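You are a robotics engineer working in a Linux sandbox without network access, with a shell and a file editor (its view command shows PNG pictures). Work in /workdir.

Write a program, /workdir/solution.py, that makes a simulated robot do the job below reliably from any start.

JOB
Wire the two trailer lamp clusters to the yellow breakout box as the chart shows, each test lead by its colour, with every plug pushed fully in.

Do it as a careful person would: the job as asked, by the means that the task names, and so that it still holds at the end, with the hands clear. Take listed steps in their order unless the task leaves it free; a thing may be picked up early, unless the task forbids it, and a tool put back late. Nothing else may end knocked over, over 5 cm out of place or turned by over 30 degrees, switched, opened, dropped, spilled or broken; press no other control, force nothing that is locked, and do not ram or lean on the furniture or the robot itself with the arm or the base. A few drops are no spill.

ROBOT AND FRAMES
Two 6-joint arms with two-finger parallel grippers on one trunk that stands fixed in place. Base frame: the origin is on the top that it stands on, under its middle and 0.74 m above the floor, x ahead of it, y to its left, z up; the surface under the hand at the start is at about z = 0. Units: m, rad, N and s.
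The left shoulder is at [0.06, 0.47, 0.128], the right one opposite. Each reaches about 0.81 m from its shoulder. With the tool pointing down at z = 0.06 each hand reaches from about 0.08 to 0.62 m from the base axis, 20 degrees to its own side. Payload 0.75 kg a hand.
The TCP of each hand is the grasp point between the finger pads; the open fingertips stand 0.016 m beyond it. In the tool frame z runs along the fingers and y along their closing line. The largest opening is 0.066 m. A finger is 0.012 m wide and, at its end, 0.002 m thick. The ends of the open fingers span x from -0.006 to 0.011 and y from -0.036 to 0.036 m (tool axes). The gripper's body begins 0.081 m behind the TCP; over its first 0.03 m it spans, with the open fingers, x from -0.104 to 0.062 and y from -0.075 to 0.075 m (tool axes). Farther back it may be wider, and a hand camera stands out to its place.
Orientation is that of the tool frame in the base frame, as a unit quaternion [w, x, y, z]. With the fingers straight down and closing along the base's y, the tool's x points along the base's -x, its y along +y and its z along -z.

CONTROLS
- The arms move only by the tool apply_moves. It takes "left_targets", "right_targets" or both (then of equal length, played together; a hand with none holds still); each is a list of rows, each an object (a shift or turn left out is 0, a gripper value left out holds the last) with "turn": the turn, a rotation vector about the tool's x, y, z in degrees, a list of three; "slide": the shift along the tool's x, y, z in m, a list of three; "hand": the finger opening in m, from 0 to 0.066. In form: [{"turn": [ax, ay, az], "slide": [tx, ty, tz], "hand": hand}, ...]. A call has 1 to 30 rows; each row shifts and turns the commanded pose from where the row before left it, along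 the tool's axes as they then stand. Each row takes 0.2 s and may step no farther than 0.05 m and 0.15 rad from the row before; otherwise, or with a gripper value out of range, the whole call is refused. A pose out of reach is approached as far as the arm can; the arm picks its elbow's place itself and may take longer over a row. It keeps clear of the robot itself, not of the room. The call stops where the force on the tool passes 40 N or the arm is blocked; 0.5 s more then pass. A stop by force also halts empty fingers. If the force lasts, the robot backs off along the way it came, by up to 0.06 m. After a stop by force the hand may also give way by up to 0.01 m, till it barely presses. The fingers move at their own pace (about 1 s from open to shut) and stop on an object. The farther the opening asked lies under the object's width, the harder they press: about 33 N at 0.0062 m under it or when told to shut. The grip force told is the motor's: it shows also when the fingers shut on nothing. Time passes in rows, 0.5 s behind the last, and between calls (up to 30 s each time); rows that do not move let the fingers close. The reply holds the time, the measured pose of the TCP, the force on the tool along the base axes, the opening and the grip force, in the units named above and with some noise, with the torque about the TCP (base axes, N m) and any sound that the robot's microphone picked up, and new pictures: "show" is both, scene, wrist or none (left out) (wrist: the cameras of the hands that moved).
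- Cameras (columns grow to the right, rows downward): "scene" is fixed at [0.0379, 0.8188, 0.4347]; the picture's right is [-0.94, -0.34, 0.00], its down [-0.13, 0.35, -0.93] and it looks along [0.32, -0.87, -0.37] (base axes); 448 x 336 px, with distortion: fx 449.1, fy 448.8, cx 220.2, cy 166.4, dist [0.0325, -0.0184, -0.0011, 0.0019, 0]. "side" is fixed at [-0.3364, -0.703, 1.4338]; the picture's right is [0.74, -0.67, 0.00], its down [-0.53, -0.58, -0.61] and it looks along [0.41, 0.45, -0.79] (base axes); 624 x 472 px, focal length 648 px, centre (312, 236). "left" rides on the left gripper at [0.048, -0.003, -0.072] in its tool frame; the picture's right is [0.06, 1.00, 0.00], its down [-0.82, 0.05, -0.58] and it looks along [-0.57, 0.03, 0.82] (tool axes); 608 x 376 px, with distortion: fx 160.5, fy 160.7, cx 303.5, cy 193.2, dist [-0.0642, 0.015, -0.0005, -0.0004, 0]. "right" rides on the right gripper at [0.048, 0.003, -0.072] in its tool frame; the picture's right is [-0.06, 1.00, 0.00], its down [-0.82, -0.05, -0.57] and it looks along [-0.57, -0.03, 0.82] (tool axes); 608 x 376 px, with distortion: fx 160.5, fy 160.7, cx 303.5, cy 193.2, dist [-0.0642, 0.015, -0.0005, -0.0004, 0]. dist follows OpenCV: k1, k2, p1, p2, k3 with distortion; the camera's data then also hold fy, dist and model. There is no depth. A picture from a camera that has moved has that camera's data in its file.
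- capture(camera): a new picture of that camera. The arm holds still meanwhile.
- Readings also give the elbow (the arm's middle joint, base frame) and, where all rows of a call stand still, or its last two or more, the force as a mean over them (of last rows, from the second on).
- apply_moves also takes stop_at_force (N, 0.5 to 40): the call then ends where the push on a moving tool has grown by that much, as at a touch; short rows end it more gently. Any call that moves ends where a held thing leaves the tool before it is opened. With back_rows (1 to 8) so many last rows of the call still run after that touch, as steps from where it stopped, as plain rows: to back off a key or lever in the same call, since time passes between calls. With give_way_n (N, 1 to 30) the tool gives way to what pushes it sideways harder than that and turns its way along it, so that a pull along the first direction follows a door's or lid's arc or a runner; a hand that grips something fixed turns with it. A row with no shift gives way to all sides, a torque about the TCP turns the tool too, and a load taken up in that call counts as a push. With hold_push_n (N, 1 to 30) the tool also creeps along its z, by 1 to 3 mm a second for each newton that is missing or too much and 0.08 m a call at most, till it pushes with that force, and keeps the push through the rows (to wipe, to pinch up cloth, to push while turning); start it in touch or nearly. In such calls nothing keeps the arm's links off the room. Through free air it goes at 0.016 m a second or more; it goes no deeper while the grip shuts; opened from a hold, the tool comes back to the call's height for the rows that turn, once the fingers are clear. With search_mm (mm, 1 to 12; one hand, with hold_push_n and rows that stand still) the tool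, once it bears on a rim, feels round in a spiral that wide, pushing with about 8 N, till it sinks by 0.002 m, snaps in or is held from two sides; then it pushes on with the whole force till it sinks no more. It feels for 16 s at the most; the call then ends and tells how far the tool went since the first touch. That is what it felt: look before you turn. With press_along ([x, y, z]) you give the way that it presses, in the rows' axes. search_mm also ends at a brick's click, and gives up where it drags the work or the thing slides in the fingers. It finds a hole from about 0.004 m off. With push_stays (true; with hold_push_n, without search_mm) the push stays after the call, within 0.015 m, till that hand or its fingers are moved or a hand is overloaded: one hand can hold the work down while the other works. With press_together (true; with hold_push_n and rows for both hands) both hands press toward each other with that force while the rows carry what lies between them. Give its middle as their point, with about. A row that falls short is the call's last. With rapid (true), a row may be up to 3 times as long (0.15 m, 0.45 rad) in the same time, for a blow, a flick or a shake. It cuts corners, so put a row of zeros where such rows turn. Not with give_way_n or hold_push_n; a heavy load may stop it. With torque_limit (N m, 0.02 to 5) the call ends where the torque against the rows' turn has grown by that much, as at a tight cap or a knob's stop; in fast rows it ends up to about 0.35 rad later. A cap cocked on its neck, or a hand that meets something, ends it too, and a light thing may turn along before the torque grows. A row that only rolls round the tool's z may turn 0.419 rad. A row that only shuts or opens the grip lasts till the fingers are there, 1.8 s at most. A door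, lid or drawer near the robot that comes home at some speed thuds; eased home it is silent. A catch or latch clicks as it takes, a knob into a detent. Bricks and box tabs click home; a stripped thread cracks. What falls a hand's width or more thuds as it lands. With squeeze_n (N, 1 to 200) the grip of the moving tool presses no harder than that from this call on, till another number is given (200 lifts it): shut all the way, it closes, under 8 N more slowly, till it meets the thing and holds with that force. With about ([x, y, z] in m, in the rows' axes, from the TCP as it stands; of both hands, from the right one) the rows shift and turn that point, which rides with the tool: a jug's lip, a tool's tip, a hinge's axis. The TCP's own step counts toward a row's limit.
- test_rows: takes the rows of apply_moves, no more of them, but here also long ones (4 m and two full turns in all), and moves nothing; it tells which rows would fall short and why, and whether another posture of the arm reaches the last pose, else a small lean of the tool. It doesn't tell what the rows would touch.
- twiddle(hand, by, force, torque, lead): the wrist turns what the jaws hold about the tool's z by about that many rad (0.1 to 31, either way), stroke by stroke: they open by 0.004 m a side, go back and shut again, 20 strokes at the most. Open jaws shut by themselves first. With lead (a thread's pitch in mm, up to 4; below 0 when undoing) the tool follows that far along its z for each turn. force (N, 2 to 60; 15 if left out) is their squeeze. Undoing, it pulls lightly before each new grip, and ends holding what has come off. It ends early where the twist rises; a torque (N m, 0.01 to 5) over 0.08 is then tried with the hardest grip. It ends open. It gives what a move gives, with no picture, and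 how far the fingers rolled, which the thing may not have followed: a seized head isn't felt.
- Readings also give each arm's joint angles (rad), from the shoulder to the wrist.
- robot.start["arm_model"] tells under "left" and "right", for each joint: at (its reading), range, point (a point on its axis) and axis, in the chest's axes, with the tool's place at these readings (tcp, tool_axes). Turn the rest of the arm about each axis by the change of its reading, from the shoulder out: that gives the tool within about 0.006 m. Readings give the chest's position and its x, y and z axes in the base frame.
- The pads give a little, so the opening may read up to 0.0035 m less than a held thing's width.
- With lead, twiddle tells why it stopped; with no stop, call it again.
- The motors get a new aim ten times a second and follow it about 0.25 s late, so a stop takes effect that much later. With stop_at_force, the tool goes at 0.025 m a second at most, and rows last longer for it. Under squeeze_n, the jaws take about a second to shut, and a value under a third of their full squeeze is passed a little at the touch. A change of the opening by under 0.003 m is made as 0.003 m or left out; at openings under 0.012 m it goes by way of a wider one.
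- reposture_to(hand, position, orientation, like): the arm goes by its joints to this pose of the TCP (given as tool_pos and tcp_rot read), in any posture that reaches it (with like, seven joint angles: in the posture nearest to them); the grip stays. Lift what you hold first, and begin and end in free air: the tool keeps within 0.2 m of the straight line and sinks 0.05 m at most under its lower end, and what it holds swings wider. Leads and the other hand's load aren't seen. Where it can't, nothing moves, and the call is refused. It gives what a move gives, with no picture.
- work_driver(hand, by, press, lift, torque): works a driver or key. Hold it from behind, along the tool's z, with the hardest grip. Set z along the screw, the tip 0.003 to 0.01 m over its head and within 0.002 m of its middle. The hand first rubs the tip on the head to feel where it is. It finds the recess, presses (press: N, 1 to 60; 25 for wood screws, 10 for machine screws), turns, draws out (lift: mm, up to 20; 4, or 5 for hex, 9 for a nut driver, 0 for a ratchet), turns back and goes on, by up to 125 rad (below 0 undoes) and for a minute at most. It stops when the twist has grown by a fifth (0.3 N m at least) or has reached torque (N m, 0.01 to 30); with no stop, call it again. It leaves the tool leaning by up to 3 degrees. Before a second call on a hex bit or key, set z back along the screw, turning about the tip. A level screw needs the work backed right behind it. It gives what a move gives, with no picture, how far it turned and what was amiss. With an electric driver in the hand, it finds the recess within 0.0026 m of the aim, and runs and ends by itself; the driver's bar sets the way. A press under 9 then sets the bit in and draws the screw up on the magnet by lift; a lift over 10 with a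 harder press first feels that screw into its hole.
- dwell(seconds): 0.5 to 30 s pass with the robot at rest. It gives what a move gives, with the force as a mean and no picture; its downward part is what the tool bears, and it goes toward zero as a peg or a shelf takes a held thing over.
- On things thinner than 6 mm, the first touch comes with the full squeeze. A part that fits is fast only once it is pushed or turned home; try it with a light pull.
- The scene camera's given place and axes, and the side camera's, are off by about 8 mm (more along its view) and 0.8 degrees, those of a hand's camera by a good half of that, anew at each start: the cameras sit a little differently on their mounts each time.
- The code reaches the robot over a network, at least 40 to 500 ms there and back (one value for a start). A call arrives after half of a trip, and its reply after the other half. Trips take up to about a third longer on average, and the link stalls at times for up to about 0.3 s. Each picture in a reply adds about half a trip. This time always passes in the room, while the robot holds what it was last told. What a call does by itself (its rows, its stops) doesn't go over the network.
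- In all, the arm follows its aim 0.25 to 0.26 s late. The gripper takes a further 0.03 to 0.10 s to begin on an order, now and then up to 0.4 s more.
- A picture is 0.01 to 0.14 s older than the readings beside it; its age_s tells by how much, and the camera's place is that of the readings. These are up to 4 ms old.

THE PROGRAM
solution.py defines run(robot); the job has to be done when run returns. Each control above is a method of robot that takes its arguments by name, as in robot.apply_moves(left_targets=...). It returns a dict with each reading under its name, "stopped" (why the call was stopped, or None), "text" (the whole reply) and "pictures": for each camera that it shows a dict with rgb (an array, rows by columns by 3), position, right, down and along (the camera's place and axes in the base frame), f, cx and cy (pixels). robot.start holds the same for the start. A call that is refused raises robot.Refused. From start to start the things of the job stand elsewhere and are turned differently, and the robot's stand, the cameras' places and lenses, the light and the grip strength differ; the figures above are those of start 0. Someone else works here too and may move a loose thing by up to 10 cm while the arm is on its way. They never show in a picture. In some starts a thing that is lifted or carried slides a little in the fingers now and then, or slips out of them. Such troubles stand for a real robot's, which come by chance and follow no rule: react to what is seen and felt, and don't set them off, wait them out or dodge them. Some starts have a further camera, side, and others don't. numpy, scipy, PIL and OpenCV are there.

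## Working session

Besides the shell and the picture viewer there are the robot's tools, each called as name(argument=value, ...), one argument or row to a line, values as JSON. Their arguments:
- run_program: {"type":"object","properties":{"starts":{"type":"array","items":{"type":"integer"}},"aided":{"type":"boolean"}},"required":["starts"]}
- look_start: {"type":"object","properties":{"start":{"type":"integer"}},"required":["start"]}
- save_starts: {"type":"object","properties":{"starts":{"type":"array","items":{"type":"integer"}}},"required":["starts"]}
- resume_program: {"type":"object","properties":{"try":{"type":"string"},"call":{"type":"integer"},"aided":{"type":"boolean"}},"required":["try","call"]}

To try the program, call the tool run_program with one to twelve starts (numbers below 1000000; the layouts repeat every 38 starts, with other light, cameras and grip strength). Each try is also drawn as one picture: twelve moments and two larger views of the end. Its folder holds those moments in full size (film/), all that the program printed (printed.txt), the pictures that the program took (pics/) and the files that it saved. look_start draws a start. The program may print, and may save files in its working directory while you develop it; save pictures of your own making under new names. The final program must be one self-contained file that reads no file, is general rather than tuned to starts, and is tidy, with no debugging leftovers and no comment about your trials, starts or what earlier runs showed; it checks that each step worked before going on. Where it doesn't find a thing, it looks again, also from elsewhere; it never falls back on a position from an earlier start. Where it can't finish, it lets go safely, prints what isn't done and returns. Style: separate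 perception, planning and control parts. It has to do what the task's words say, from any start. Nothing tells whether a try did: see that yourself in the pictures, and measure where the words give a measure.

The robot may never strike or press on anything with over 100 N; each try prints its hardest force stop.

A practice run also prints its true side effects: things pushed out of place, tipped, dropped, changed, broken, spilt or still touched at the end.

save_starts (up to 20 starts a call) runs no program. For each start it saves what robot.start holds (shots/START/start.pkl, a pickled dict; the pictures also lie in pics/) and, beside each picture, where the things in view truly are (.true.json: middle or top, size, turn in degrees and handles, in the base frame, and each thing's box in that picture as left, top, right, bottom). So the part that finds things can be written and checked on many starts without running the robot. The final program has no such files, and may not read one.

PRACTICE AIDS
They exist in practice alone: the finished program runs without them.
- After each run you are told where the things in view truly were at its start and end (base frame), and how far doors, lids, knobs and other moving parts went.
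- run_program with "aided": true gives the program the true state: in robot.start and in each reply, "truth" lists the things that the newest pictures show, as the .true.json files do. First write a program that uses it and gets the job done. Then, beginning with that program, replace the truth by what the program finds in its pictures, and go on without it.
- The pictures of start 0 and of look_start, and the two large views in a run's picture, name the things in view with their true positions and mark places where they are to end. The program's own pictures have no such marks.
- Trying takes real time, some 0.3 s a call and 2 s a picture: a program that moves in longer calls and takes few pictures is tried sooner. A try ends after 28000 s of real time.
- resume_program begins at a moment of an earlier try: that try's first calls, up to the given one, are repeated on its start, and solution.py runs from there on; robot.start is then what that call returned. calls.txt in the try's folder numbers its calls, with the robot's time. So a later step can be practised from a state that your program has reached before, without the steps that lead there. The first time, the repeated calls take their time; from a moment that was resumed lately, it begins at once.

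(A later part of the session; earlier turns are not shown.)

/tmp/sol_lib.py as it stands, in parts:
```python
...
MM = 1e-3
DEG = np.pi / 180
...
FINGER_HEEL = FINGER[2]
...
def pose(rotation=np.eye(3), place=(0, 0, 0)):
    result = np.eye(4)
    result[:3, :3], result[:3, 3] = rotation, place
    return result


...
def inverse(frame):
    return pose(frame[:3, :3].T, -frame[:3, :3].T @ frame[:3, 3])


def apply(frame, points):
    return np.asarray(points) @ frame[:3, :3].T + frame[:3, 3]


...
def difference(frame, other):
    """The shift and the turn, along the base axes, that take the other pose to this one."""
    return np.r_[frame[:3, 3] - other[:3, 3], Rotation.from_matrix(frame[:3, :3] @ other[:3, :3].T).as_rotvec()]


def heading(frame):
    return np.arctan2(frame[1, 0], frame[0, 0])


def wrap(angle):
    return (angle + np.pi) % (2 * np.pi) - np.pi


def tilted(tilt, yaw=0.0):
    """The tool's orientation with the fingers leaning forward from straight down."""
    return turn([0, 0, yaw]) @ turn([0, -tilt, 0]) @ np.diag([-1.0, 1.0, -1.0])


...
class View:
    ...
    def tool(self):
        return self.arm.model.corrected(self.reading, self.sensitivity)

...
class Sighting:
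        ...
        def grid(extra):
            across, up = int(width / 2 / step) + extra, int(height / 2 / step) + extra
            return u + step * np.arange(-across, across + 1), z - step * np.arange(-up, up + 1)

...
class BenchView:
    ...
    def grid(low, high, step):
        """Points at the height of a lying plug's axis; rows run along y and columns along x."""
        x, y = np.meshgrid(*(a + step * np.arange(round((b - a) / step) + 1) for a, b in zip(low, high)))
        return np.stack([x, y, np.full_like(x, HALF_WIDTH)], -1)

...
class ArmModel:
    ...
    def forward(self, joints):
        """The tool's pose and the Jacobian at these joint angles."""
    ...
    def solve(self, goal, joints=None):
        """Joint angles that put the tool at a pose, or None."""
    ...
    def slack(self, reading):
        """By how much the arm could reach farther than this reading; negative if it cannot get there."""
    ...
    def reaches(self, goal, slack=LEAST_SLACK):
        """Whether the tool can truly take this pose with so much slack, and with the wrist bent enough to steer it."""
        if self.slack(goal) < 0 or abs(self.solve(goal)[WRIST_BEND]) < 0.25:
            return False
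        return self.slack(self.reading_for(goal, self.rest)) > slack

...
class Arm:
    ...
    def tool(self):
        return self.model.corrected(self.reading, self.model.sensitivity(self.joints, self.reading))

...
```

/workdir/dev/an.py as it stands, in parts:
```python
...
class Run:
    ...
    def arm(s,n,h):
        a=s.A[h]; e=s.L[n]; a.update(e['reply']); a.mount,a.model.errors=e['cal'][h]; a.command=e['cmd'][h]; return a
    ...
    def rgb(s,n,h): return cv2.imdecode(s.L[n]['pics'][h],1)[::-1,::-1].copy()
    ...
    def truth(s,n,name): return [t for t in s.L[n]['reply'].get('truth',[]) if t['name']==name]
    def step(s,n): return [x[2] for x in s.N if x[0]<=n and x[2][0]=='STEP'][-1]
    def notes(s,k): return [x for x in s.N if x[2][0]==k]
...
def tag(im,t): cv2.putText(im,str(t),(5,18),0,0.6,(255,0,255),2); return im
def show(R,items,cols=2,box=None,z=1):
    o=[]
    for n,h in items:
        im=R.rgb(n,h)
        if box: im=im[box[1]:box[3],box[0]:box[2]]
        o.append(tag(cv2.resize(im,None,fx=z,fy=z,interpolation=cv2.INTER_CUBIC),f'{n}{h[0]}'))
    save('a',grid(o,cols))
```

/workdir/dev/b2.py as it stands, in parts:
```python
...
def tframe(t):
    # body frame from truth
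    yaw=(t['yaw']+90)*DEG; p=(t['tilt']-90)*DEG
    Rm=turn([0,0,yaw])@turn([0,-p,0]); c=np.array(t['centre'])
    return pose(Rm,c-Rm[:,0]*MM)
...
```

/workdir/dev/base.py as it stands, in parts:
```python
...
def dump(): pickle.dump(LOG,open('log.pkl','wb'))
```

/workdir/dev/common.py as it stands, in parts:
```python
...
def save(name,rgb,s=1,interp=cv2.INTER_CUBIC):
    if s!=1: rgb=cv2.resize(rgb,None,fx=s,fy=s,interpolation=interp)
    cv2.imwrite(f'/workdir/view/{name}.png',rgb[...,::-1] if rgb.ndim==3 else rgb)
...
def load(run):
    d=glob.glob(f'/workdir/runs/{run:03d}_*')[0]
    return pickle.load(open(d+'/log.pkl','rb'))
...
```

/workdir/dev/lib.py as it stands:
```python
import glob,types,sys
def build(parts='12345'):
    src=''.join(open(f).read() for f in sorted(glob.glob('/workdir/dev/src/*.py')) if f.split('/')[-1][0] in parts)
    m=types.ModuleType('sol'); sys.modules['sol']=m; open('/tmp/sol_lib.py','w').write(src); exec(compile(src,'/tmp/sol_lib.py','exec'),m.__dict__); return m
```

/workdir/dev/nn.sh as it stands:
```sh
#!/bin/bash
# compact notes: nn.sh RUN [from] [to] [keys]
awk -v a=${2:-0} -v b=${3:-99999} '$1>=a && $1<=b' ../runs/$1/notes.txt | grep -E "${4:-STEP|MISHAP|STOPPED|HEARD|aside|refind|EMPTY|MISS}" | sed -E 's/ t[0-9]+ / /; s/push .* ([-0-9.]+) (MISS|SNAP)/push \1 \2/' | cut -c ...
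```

View /workdir/view/a.png

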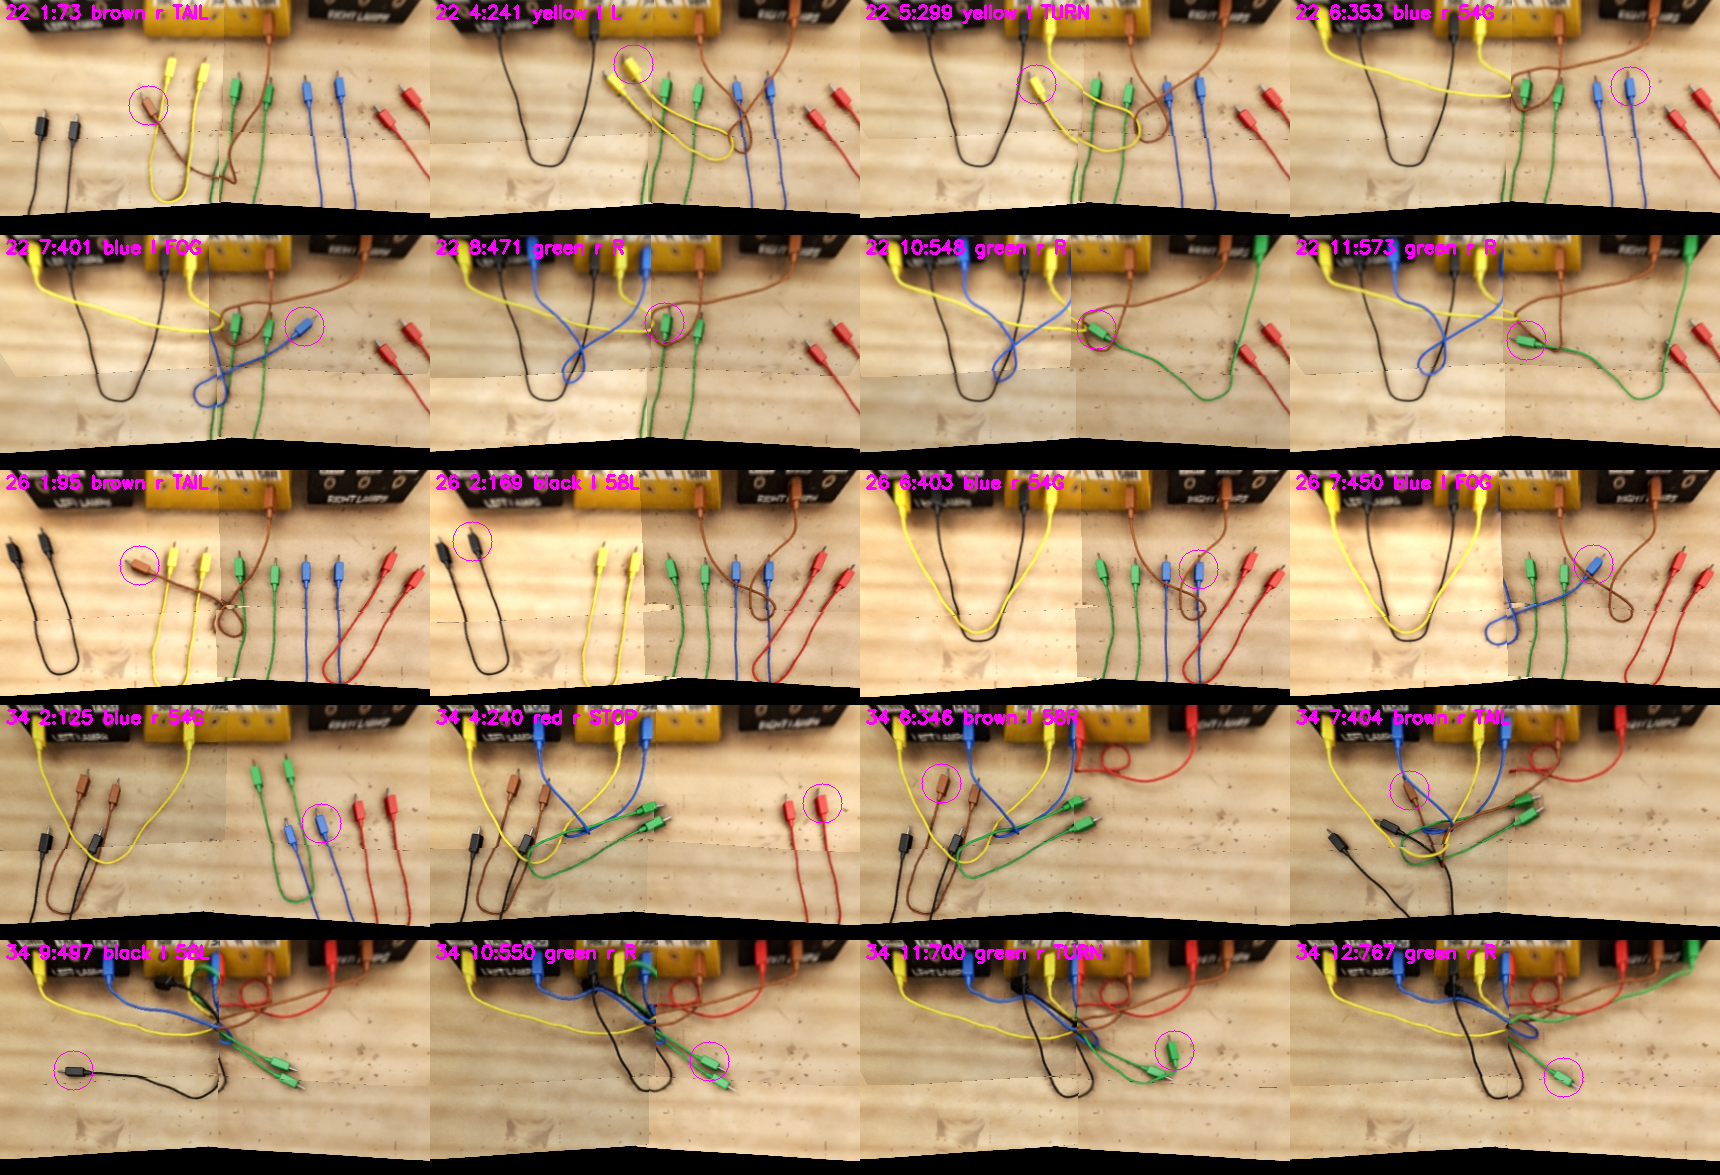

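```bash
cd /workdir/dev; cat > b17.py <<'E'
from b2 import *
import glob
for d in sorted(glob.glob('/workdir/runs/%s_start*'%sys.argv[1])):
    R=Run(d.split('/')[-1]); st=R.notes('STEP'); tot=0
    for i,(n,t,w) in enumerate(st):
        end=st[i+1][0] if i+1<len(st) else 1e9
        N={x[2][0]:(x[0],x[2][1:]) for x in reversed(R.N) if n<=x[0]<end or (x[0]==end and x[2][0]=='MISHAP')}
        if 'grip' not in N: continue
        if 'landed' in N or not 10<N['grip'][1][0]<13.3:
            f=lambda k:' '.join('%.0f'%v for v in np.ravel(N[k][1][-1])) if k in N else '-'
            print(d[-2:],N['hover'][0],w[1][:3],w[2][0],'tw%.0f'%w[6][1],'shaft',' '.join('%.0f'%(100*v) for v in N['shaft'][1][0]) if 'shaft' in N else '-','run',N['landed'][1][0] if 'landed' in N else 0,'| down',f('down'),'| grip %.1f'%N['grip'][1][0],'|',str(N['MISHAP'][1][0])[-12:] if 'MISHAP' in N and N['MISHAP'][0]>n else 'ok')
E
python b17.py 033
```

```text
t2 274 red r tw0 shaft 17 18 18 17 17 run 0 | down 1 0 0 | grip 4.7 | is not clean
t2 289 red r tw0 shaft 11 2 0 0 0 run 26.0 | down 1 -0 -1 | grip 12.1 | ok
t2 492 yel l tw0 shaft 0 0 0 0 0 run 0 | down -1 -4 2 | grip 3.1 | ok
20 434 blu r tw0 shaft 2 0 0 0 0 run 18.0 | down -1 0 -0 | grip 11.8 | ok
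20 549 blu l tw0 shaft 23 5 0 0 0 run 26.0 | down 1 0 0 | grip 11.8 | ok
21 874 bro l tw-20 shaft 16 2 0 0 0 run 26.0 | down 0 1 0 | grip 12.0 | rd is caught
21 907 bro r tw0 shaft 2 14 17 12 7 run 0 | down 0 3 9 | grip 0.0 | is not clean
21 922 bro l tw0 shaft 0 1 4 9 11 run 0 | down -0 1 -0 | grip 16.0 | is not clean
22 495 gre r tw0 shaft 4 0 0 0 0 run 18.0 | down -0 -1 -0 | grip 11.9 | ok
22 574 gre r tw0 shaft 8 12 7 6 22 run 26.0 | down 1 0 -1 | grip 11.9 | ot held well
22 608 gre r tw0 shaft 0 0 0 0 0 run 0 | down 0 1 1 | grip 16.6 | is not clean
22 624 red r tw20 shaft 2 1 1 0 0 run 34.0 | down 1 -1 0 | grip 11.9 | ok
22 760 gre r tw0 shaft 1 0 0 0 0 run 18.0 | down -3 2 2 | grip 0.0 | is not clean
25 535 blu l tw0 shaft 2 0 0 9 27 run 18.0 | down -0 -0 1 | grip 11.9 | ok
26 451 blu l tw0 shaft 10 9 2 0 0 run 34.0 | down 5 2 -1 | grip 5.1 | is not clean
26 470 blu l tw0 shaft 7 12 8 3 0 run 42.0 | down 2 0 -1 | grip 4.7 | is not clean
26 516 blu l tw0 shaft 0 7 24 41 46 run 0 | down 1 -4 9 | grip 0.0 | is not clean
26 547 red r tw0 shaft 2 0 0 0 0 run 18.0 | down 0 -1 -1 | grip 12.0 | ok
26 660 gre r tw0 shaft 19 24 12 2 0 run 42.0 | down 2 -0 -0 | grip 2.5 | is not clean
28 317 blu r tw0 shaft 10 7 1 0 0 run 34.0 | down 0 -0 -1 | grip 11.9 | ok
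32 277 bro l tw0 shaft 22 17 6 3 6 run 34.0 | down 1 -0 0 | grip 11.9 | ot held well
32 324 bro l tw0 shaft 2 0 0 0 0 run 18.0 | down 0 -1 0 | grip 12.0 | ok
34 182 blu l tw0 shaft 6 0 0 2 11 run 18.0 | down -0 0 -0 | grip 11.8 | ok
34 405 bro r tw20 shaft 23 14 2 2 30 run 26.0 | down -2 2 2 | grip 1.5 | is not clean
t9 652 bro r tw0 shaft 11 9 11 11 9 run 18.0 | down -0 -1 -0 | grip 11.8 | ot held well
```

```bash
cd /workdir/dev; cat > b18.py <<'E'
from b2 import *
o=[]
for name,n in eval(sys.argv[1]):
    R=Run(name); st=R.step(n); h=st[2]; g=[x[0] for x in R.notes('grip') if x[0]>n][0]; s=''
    t0=min(R.truth(n,st[1]+' plug') or [None],key=lambda t:t and np.linalg.norm(np.array(t['centre'][:2])-st[4]))
    if t0:
      f0=tframe(t0)
      if abs(wrap(heading(f0)-st[5]*DEG))>1.5: f0=tframe(dict(t0,yaw=t0['yaw']+180))
      last=np.array(t0['centre'])
      for k in range(n+4,g+1):
        t=min(R.truth(k,st[1]+' plug'),key=lambda t:np.linalg.norm(np.array(t['centre'])-last)); last=np.array(t['centre'])
        s+=' [h%.0f,%.0f,%.0f'%tuple(apply(inverse(f0)@R.arm(k,h).tool,FINGER_HEEL)/MM+[0,0,6.5])+' p%.0f,%.0f]'%tuple(apply(inverse(f0),last)[:2]/MM)
    print(name[-2:],n,s)
    o.append(tag(cv2.resize(R.rgb(n,h)[60:260,200:410],None,fx=2,fy=2,interpolation=cv2.INTER_CUBIC),f'{name[-2:]} {n}'))
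save('a',grid(o,4))
E
python b18.py "[('033_start26',451),('033_start26',470),('033_start26',660),('033_start34',405),('033_start2',274),('033_start28',317),('033_start32',277),('033_start9',652)]"
```

```text
26 451  [h-44,9,8 p2,1] [h-43,9,8 p-0,0] [h-42,8,6 p-0,0] [h-38,6,0 p-0,0] [h-29,5,-0 p-0,0] [h-18,3,0 p11,-2] [h-9,7,1 p21,4] [h-1,13,2 p29,10] [h-1,13,3 p30,10] [h1,17,3 p30,10]
26 470  [h-52,8,7 p2,1] [h-51,8,7 p0,1] [h-47,9,2 p0,1] [h-43,6,-2 p0,1] [h-32,5,-1 p0,1] [h-20,4,-0 p11,2] [h-9,9,1 p22,5] [h0,9,1 p30,5] [h1,9,2 p30,6] [h3,11,3 p31,4]
26 660 
34 405  [h-31,-28,11 p11,12] [h-31,-27,11 p11,12] [h-30,-26,7 p11,12] [h-28,-21,5 p11,12] [h-24,-16,5 p12,12] [h-17,-12,4 p15,13] [h-12,-9,4 p19,15] [h-8,-7,4 p22,16] [h-7,-7,4 p23,18] [h-6,-7,4 p14,26]
t2 274  [h-17,4,16 p1,0] [h-17,5,15 p1,0] [h-13,5,9 p3,0] [h-6,5,3 p14,-7] [h-6,5,3 p18,-6] [h-6,6,3 p26,-0]
28 317  [h-51,-0,10 p1,0] [h-49,1,10 p1,0] [h-48,1,7 p1,0] [h-45,2,3 p1,0] [h-35,2,2 p1,0] [h-26,3,3 p1,0] [h-16,3,3 p1,0] [h-11,2,2 p1,0] [h-11,2,2 p1,0] [h-11,3,2 p1,1]
32 277  [h-39,-3,10 p1,1] [h-39,-2,9 p-1,3] [h-37,-1,4 p-1,3] [h-34,-1,1 p-1,3] [h-23,-4,2 p3,8] [h-14,-4,1 p5,9] [h-4,-4,2 p10,9] [h1,-4,2 p13,8] [h1,-4,2 p14,8] [h1,-5,2 p15,-2]
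t9 652  [h-29,-0,7 p2,0] [h-29,0,8 p2,0] [h-24,1,-0 p2,0] [h-18,2,-5 p2,0] [h-13,1,-4 p6,-1] [h-7,-0,-2 p14,-4] [h-3,0,-2 p17,-3] [h-2,-1,-0 p20,-4] [h-1,-1,1 p20,-4] [h-1,-0,1 p20,-0]
```

View /workdir/view/a.png

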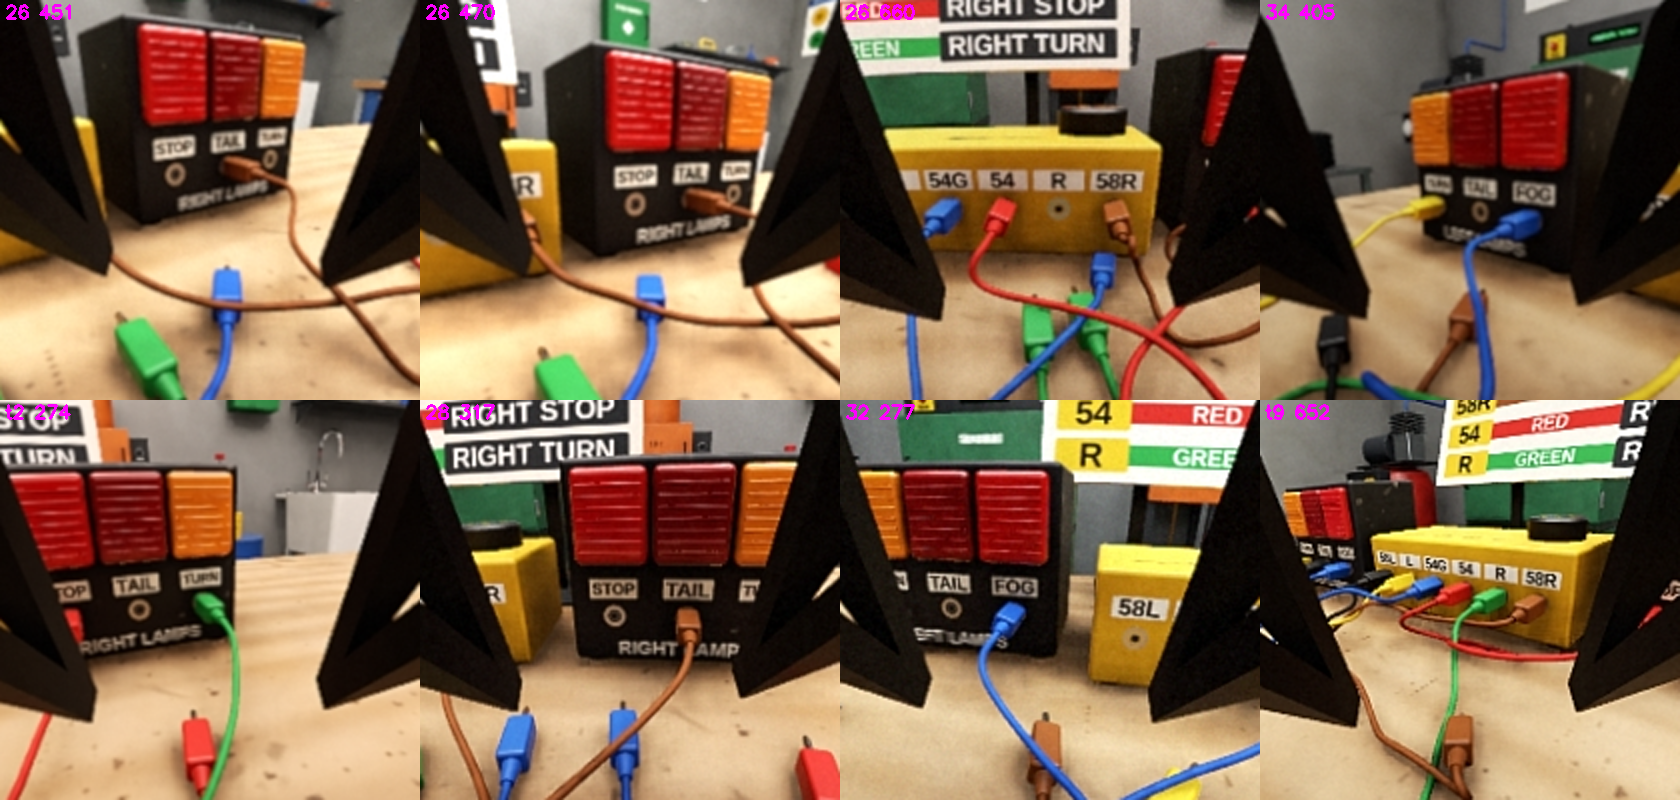

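```bash
cd /workdir/dev; ./nn.sh 033_start25 | grep -B1 -A1 STOPPED; cat > t4.py <<'E'
from an import *
R=Run('033_start22'); a=R.arm(20,'left'); m=a.model
print(m.span,m.wrist,m.shoulder,m.ranges.T, R.st['left_joint angles'])
for tilt,yaw in ((30,0),(60,0),(60,-30),(90,0),(90,-30),(90,-50),(120,-30),(120,0)):
    s=''
    for x in (0.25,0.33):
      for y in (-0.08,0,0.08,0.16,0.25,0.35):
        zs=[z for z in np.arange(0.2,0.62,0.02) if m.reaches(pose(tilted(tilt*DEG,yaw*DEG),[x,y,z]))]
        s+=' %.2f-%.2f'%(min(zs),max(zs)) if zs else '     -    '
      s+=' |'
    print('%3d %3d'%(tilt,yaw),s)
E
python t4.py
```

```text
504 STEP blue left (box,54G) (0.298,-0.147) -70 (30,0,0) (0,24) -3.96 0.00209
520 STOPPED stopped in row 2 (left hand): the force on the tool passed its limit at 40 N (the readings are from after the stop); t
521 aside (0.554,(0.33,-0.0433))
0.6058680176373807 [-0.  -0.  -0.2] [0.1 0.5 0.1] [[-3.1 -1.8  0.  -3.1 -1.8 -3.1]
 [ 3.1  1.2  3.1  3.1  2.2  3.1]] [0.941, 0.485, 0.0, 0.826, 0.002, 1.847, 0.934]
 30   0      -     0.20-0.30 0.20-0.38 0.20-0.44 0.20-0.46 0.20-0.48 |     -     0.20-0.26 0.20-0.36 0.20-0.42 0.20-0.48 0.20-0.50 |
 60   0  0.20-0.24 0.20-0.38 0.20-0.46 0.20-0.52 0.20-0.58 0.20-0.60 | 0.20-0.22 0.20-0.36 0.20-0.46 0.20-0.52 0.20-0.56 0.20-0.60 |
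 60 -30  0.20-0.38 0.20-0.46 0.20-0.52 0.20-0.56 0.20-0.60 0.20-0.60 | 0.20-0.36 0.20-0.46 0.20-0.52 0.20-0.56 0.20-0.58 0.20-0.60 |
 90   0  0.20-0.34 0.20-0.48 0.20-0.56 0.20-0.60 0.20-0.60 0.20-0.60 | 0.20-0.32 0.20-0.48 0.20-0.56 0.20-0.60 0.20-0.60 0.20-0.60 |
 90 -30  0.20-0.50 0.20-0.58 0.20-0.60 0.20-0.60 0.20-0.60 0.24-0.60 | 0.20-0.50 0.20-0.58 0.20-0.60 0.20-0.60 0.20-0.60 0.30-0.60 |
 90 -50  0.20-0.56 0.20-0.60 0.20-0.60 0.20-0.60 0.44-0.60 0.22-0.60 | 0.20-0.54 0.20-0.60 0.24-0.60 0.50-0.60 0.26-0.60 0.20-0.60 |
120 -30  0.20-0.58 0.20-0.60 0.20-0.60 0.20-0.60 0.24-0.60 0.34-0.52 | 0.20-0.56 0.20-0.60 0.20-0.60 0.22-0.60 0.30-0.60 0.54-0.60 |
120   0  0.20-0.44 0.20-0.58 0.20-0.60 0.20-0.60 0.20-0.60 0.24-0.60 | 0.20-0.42 0.20-0.56 0.20-0.60 0.20-0.60 0.20-0.60 0.24-0.60 |
```

```bash
cd /workdir/dev; ./nn.sh 033_start25 504 535 . 150; python -c "
from b2 import *
R=Run('033_start25')
for k in range(514,524):
    a=R.arm(k,'left'); print(k,a.tool[:3,3]*1e3,difference(a.command,a.reading)[:3]*1e3,R.L[k]['reply']['left_force'],'%.1f'%(a.opening*1e3),[(t['centre'],t['yaw']) for t in R.truth(k,'red plug') if t['centre'][1]<-0.08])
show(R,[(505,'left'),(504,'right')],2)
"
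```

```text
504 plugs 2 ((blu,30,-15,-70,0.804),(red,35,-26,33,0.814),(red,38,-30,33,0.724))
504 STEP blue left (box,54G) (0.298,-0.147) -70 (30,0,0) (0,24) -3.96 0.00209
505 hover (0.891,(0,-2.5),0)
505 shaft (0.032,0.168,0.319,0.293,0.112)
512 down (2.49,-2.52,6.7)
514 grip 11.9
520 STOPPED stopped in row 2 (left hand): the force on the tool passed its limit at 40 N (the readings are from after the stop); the commanded pose is
521 aside (0.554,(0.33,-0.0433))
529 MISHAP stopped in row 2 (left hand): the force on the tool passed its limit at 40 N (the readings are from after the stop); the commanded pose is 
533 refind right (1,0) (-10.2,25.4)
534 plugs 2 ((blu,29,-13,-73,0.828),(red,35,-26,33,0.787),(red,38,-30,33,0.77))
534 STEP blue left (box,54G) (0.29,-0.13) -73 (38,0,0) (0,24) -1.94 0.00313
535 hover (0.963,(-0.5,1.5),1)
535 shaft (0.0209,0,0,0.0875,0.267)
514 [ 298.8 -147.    28.5] [ 5.1 -1.7  7.8] [-2.0, 2.8, 3.3] 11.9 [([0.349, -0.251, 0.007], -56.0), ([0.377, -0.293, 0.007], -56.0)]
515 [ 291.4 -129.4   39.1] [ 3.9 -0.8 26.4] [6.8, -22.5, -2.3] 11.9 [([0.349, -0.251, 0.007], -56.0), ([0.377, -0.293, 0.007], -56.0)]
516 [ 284.3 -110.6   70.3] [ 2.3 -1.1 24.5] [8.4, -21.3, -3.9] 11.9 [([0.349, -0.251, 0.007], -56.0), ([0.377, -0.293, 0.007], -56.0)]
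517 [296.9 -81.7  82.4] [-6.6 -4.3 25.4] [11.7, -22.0, -2.9] 11.9 [([0.349, -0.251, 0.007], -56.0), ([0.377, -0.293, 0.007], -56.0)]
518 [303.4 -57.9  95.7] [-9.2 -2.5 25.6] [12.1, -20.9, -7.9] 11.9 [([0.349, -0.251, 0.007], -56.0), ([0.377, -0.293, 0.007], -56.0)]
519 [306.7 -34.2  99.7] [-8.6 -0.6 22.5] [17.0, -30.7, -5.5] 11.9 [([0.349, -0.251, 0.007], -56.0), ([0.377, -0.293, 0.007], -56.0)]
520 [312.3 -23.7  96.2] [-10.4  14.5  15.2] [-1.4, 5.9, -2.7] 11.9 [([0.349, -0.251, 0.007], -56.0), ([0.377, -0.293, 0.007], -56.0)]
521 [312.2 -23.9  96.3] [ 0.1  0.2 -0.1] [-1.1, 5.4, -1.6] 11.9 [([0.349, -0.251, 0.007], -56.0), ([0.377, -0.293, 0.007], -56.0)]
522 [298.2 -31.5  97.3] [-19.   -2.1   4. ] [13.5, -19.9, -3.1] 11.9 [([0.349, -0.251, 0.007], -56.0), ([0.377, -0.293, 0.007], -56.0)]
523 [ 283.  -115.6   50.1] [ 3.7 -3.  -2.4] [-6.1, 16.9, 0.8] 11.9 [([0.349, -0.251, 0.007], -56.0), ([0.377, -0.293, 0.007], -56.0)]
```

View /workdir/view/a.png

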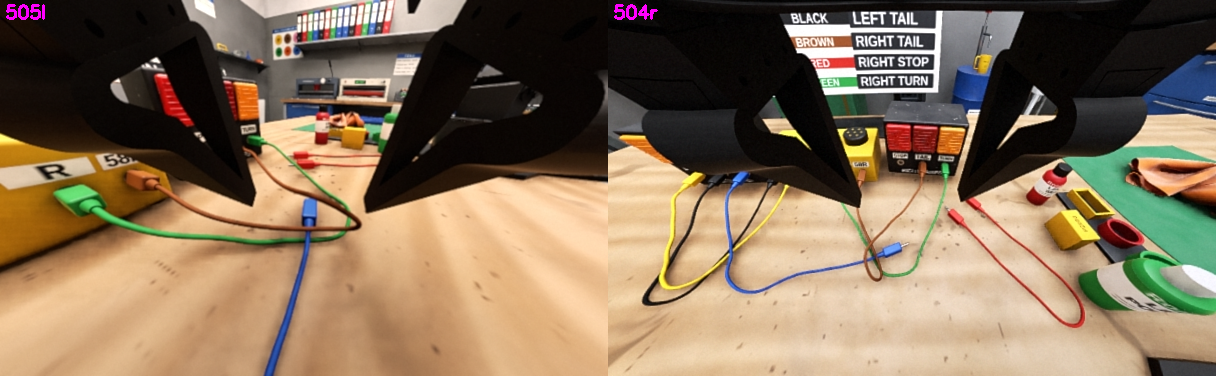

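```bash
cd /workdir/dev; cat > t5.py <<'E'
from an import *
import glob
np.set_printoptions(precision=2)
D={}
for d in sorted(glob.glob('/workdir/runs/033_start*')):
    R=Run(d.split('/')[-1])
    tags={}
    for n,t,w in R.N: tags.setdefault(n,[]).append(w[0])
    for h in('left','right'):
        rows=[]; prev=None; phase='free'
        for k in range(1,len(R.L)):
            a=R.arm(k,h); J=a.model.forward(a.joints)[1]; r=R.L[k]['reply']; tau=J.T@np.r_[r[h+'_force'],r[h+'_torque']]
            lead=np.linalg.solve(J,difference(a.command,a.reading))
            if prev is not None: rows.append((k,phase,a.joints-prev,tau,J,lead,a.tool[:3,3]))
            prev=a.joints
            for t in tags.get(k,[]):
                if t=='grip': phase='carry'
                elif t in('hold','MISHAP','plugs','hover','aim'): phase={'hold':'near','aim':'push','hover':'pick'}.get(t,'free')
        D[d[-2:],h]=rows
        X=[r for r in rows if r[1] in('carry','near') and np.linalg.norm(r[4][:3]@r[2])>0.015]
        s=''
        for j in range(6):
            p=[r[3][j] for r in X if r[2][j]>0.02]; m=[r[3][j] for r in X if r[2][j]<-0.02]
            s+=' | %5.2f %5.2f %4.2f'%((np.median(m)-np.median(p))/2,(np.median(m)+np.median(p))/2,np.std(p)) if p and m else ' |   -'
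        if d[-2:] in('t2','20','25','26','32'): print(d[-2:],h[0],len(X),s)
pickle.dump(D,open('/tmp/D.pkl','wb'))
E
python t5.py
```

```text
t2 l 118  | -0.00  0.02 1.19 | -0.19  0.48 0.70 |  3.49 -0.23 1.15 | -0.21 -0.02 0.31 |  0.05 -0.49 1.97 | -0.03  0.02 0.04
t2 r 71  | -0.33  0.12 0.96 | -0.02  0.59 0.79 |  3.47  0.01 0.86 | -0.13 -0.05 0.27 | -0.08 -0.52 2.39 | -0.03  0.01 0.05
20 l 96  | -0.13  0.09 0.66 |  0.32  0.63 0.78 |  2.96 -0.12 0.80 | -0.15 -0.04 0.24 |  0.61 -0.33 1.85 | -0.06  0.00 0.05
20 r 102  | -1.12  0.32 0.98 | -0.59  0.59 0.99 |  4.26  0.06 0.97 | -0.14 -0.08 0.30 | -1.91 -0.62 2.68 | -0.02 -0.00 0.06
25 l 83  | -0.66  0.27 0.85 | -0.02  0.63 0.72 |  3.79 -0.07 0.78 | -0.29 -0.16 0.39 | -0.04 -1.17 2.49 | -0.05 -0.00 0.07
25 r 95  | -0.51  0.13 0.60 |  0.01  0.41 0.74 |  3.20 -0.15 1.05 | -0.07 -0.12 0.26 |  0.71 -0.79 2.15 | -0.03  0.00 0.05
26 l 76  | -0.54  0.03 0.78 |  0.04  0.69 0.82 |  3.62  0.03 0.90 | -0.18 -0.08 0.27 | -0.63 -1.19 2.47 | -0.05  0.00 0.05
26 r 87  | -0.22 -0.03 1.03 | -0.01  0.76 0.69 |  3.78 -0.28 1.08 | -0.25 -0.07 0.27 |  0.58 -0.06 2.27 | -0.02  0.01 0.06
32 l 167  |  0.00  0.08 1.02 | -0.07  0.69 0.83 |  3.15  0.03 0.91 | -0.21 -0.01 0.38 |  0.08 -0.28 1.56 | -0.04  0.00 0.05
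32 r 23  | -0.24  0.34 1.04 | -0.44  0.64 0.77 |  3.80 -0.16 1.47 | -0.12 -0.23 0.33 | -1.29 -0.62 2.71 | -0.05  0.00 0.03
```

```bash
cd /workdir/dev; cat > t6.py <<'E'
from an import *
np.set_printoptions(precision=1)
D=pickle.load(open('/tmp/D.pkl','rb'))
def feats(r):
    J=r[4]; dq=r[2]; up=J[2]+np.cross(J[3:].T,[0,0,0.0])[:,2]
    return np.tanh(dq/0.004),up
allr=[]
for key,rows in D.items():
    X=[r for r in rows if r[1] in('carry',) and np.linalg.norm(r[4][:3]@r[2])>0.015]
    s=''; res=[]
    for j in range(6):
        A=np.array([[feats(r)[0][j],feats(r)[1][j],1] for r in X]); b=np.array([r[5][j] for r in X])*1e3; m=np.array([abs(r[2][j])>0.015 for r in X])
        if m.sum()<5: s+=' |  -'; continue
        c=least_squares(lambda c:A[m]@c-b[m],np.zeros(3),loss='soft_l1',f_scale=0.5).x
        s+=' | %4.1f %5.1f %5.1f (%.1f)'%(*c,np.median(abs(A[m]@c-b[m]))*1.5)
    if key[0] in('t2','20','25','32'): print(key,s)
for r in D['25','left']:
    if 513<=r[0]<=523: print(r[0],'dq',r[2]*1e3,'lead',r[5]*1e3)
E
python t6.py
```

```text
('t2', 'left')  |  2.1  -0.0  -0.4 (3.7) | 13.5  63.3  10.7 (4.7) | 11.0  16.9  -2.6 (5.8) |  3.7  63.3   2.6 (3.9) |  4.0  24.0   0.4 (5.0) |  4.1 93818.3  -3.7 (3.6)
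('t2', 'right')  |  1.3  -0.1  -0.6 (3.0) | 15.0  82.1  20.5 (4.7) | 12.5  94.5  19.3 (6.0) |  1.3  45.4   5.5 (1.8) |  6.8  24.3  -0.8 (3.2) |  0.7 186224.7  -6.5 (3.9)
('20', 'left')  |  3.4  -0.1   1.2 (3.2) | 13.1  89.3  21.5 (4.7) | 10.7   0.4  -8.3 (6.9) |  3.3  -2.0   4.8 (3.5) |  5.3 101.3   2.1 (7.7) |  3.4 100795.5  -0.3 (5.0)
('20', 'right')  |  1.8  -0.9   0.6 (4.2) | 14.9  91.4  28.3 (4.2) | 13.7  -7.4 -14.7 (5.1) |  4.4  51.9   1.8 (3.9) |  2.6 113.9   5.4 (5.7) |  3.3 56223.1   3.0 (6.5)
('25', 'left')  | -1.2   0.0  -0.2 (3.4) | 14.5  50.4   7.4 (3.6) |  9.3 -13.4 -16.3 (6.6) |  0.1 -27.8   1.6 (3.6) |  2.3  36.1   8.1 (6.3) |  2.7 -1633032.9  15.3 (3.7)
('25', 'right')  | -0.9  -0.0  -1.3 (5.0) |  6.1  65.2   1.3 (4.3) |  0.5  20.7   8.5 (10.4) |  0.2  94.1   4.4 (4.6) |  2.4 -54.8  -0.4 (7.6) |  5.2 79354.4  -3.7 (6.2)
('32', 'left')  |  3.2  -4.0  -1.0 (4.1) | 10.1  34.7  -4.6 (5.4) | 10.4  11.3  -5.6 (7.7) |  0.7 -113.1   2.3 (6.8) |  5.8 -21.0   6.6 (5.5) |  4.8 -756309.6  -2.2 (9.3)
('32', 'right')  |  1.1   0.0  -1.5 (2.2) | 18.5 179.1  62.0 (3.2) | 21.1 -523.0 -161.5 (3.0) | -109.6  32.2 116.7 (2.5) |  7.0 589.3   0.9 (4.0) |  2.1 -104476.4  -1.2 (4.6)
513 dq [ 0.  3. -7.  0. 10.  0.] lead [ -6.1   2.3 -29.6  -0.2  22.   -7.4]
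514 dq [-2.  2. -7.  4.  9. -7.] lead [ -5.6   0.3 -24.2  -2.7  14.3  -0.9]
515 dq [  0. -82. 112.   1.  -5.  -2.] lead [ -4.1 -43.2   0.6  -4.7  10.    2.3]
516 dq [   2. -112.   98.    0.   21.    2.] lead [ -2.5 -38.9  -3.2  -1.1   8.3  -0.5]
517 dq [-16. -45.  17. -80. 113. 276.] lead [ 13.8 -41.1  -4.9  -1.6  11.    5. ]
518 dq [-10. -31. -10. -45. 121. 239.] lead [ 15.3 -40.4 -11.9   6.7  30.9   6.9]
519 dq [-16. -14.   0. -14. 110. 211.] lead [ 13.9 -36.4 -11.7   5.2  36.9  18.6]
520 dq [-14.  -2.   7.  -4.  26.  82.] lead [  4.  -35.4   3.4  13.9  90.7 143.8]
521 dq [ 0.  0.  0.  2. -2.  0.] lead [-0.3 -0.6  1.4 -0.1 -1.  -0.4]
522 dq [ 101.   -2.   31. -225.  -21.  391.] lead [ 32.4 -16.8  12.6   8.8  18.5   5.4]
523 dq [  -36.   112.     5.   340.  -454. -1164.] lead [ -6.7  17.  -22.4  12.3   2.6 -18.6]
```

```bash
cd /workdir/dev; cat > t7.py <<'E'
from an import *
D=pickle.load(open('/tmp/D.pkl','rb')); import glob
F=[]
for d in sorted(glob.glob('/workdir/runs/033_start*')):
    R=Run(d.split('/')[-1])
    for h in('left','right'):
        for r in D[d[-2:],h]:
            if r[1] in('carry','near') and np.linalg.norm(r[4][:3]@r[2])>0.01:
                a=R.arm(r[0],h); f=np.array(R.L[r[0]]['reply'][h+'_force']); F.append((np.linalg.norm(f),d[-2:],r[0],f,a.model.slack(a.reading)*1e3,difference(a.command,a.reading)[:3]*1e3))
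v=np.array([f[0] for f in F]); sl=np.array([f[4] for f in F]); print(len(v),np.percentile(v,[50,90,99]))
for lo,hi in((0,25),(25,40),(40,60),(60,100),(100,400)):
    m=(sl>=lo)&(sl<hi); print(lo,hi,m.sum(),np.percentile(v[m],[50,90,99,100]))
for f in sorted(F,key=lambda f:-f[0])[:10]: print('%.0f'%f[0],*f[1:4],'%.0f'%f[4],f[5])
E
python t7.py
```

```text
2132 [12.  20.2 27.5]
0 25 26 [23.4 27.1 30.6 31.1]
25 40 62 [23.5 28.8 30.4 30.5]
40 60 172 [20.4 24.9 27.6 28. ]
60 100 311 [16.9 20.9 25.4 35.5]
100 400 1560 [10.7 15.2 18.2 37.7]
38 22 486 [ 26.6  24.3 -11. ] 105 [-34.4  18.3  20.1]
36 25 519 [ 17.  -30.7  -5.5] 64 [-8.6 -0.6 22.5]
33 26 542 [ 16.6  18.  -22.3] 116 [-9.8 17.  38.6]
31 20 94 [13.8 27.7 -2.8] 21 [ 2.   4.9 30.4]
30 21 521 [ 11.5 -28.2  -0.8] 32 [ 3.  -3.6 25.9]
30 21 37 [ 11.4 -28.2   0.9] 29 [ 1.1 -1.4 23.1]
30 28 27 [10.4 28.3 -3.5] 28 [ 0.5  4.5 29.3]
29 21 548 [ 13.1 -26.1   0.9] 40 [ 4.  -2.1 22.3]
29 21 677 [ 11.  -27.    0.2] 31 [ 3.3 -2.6 26.4]
29 22 37 [ 12.1 -26.4   0. ] 30 [-0.7 -2.2 23.3]
```

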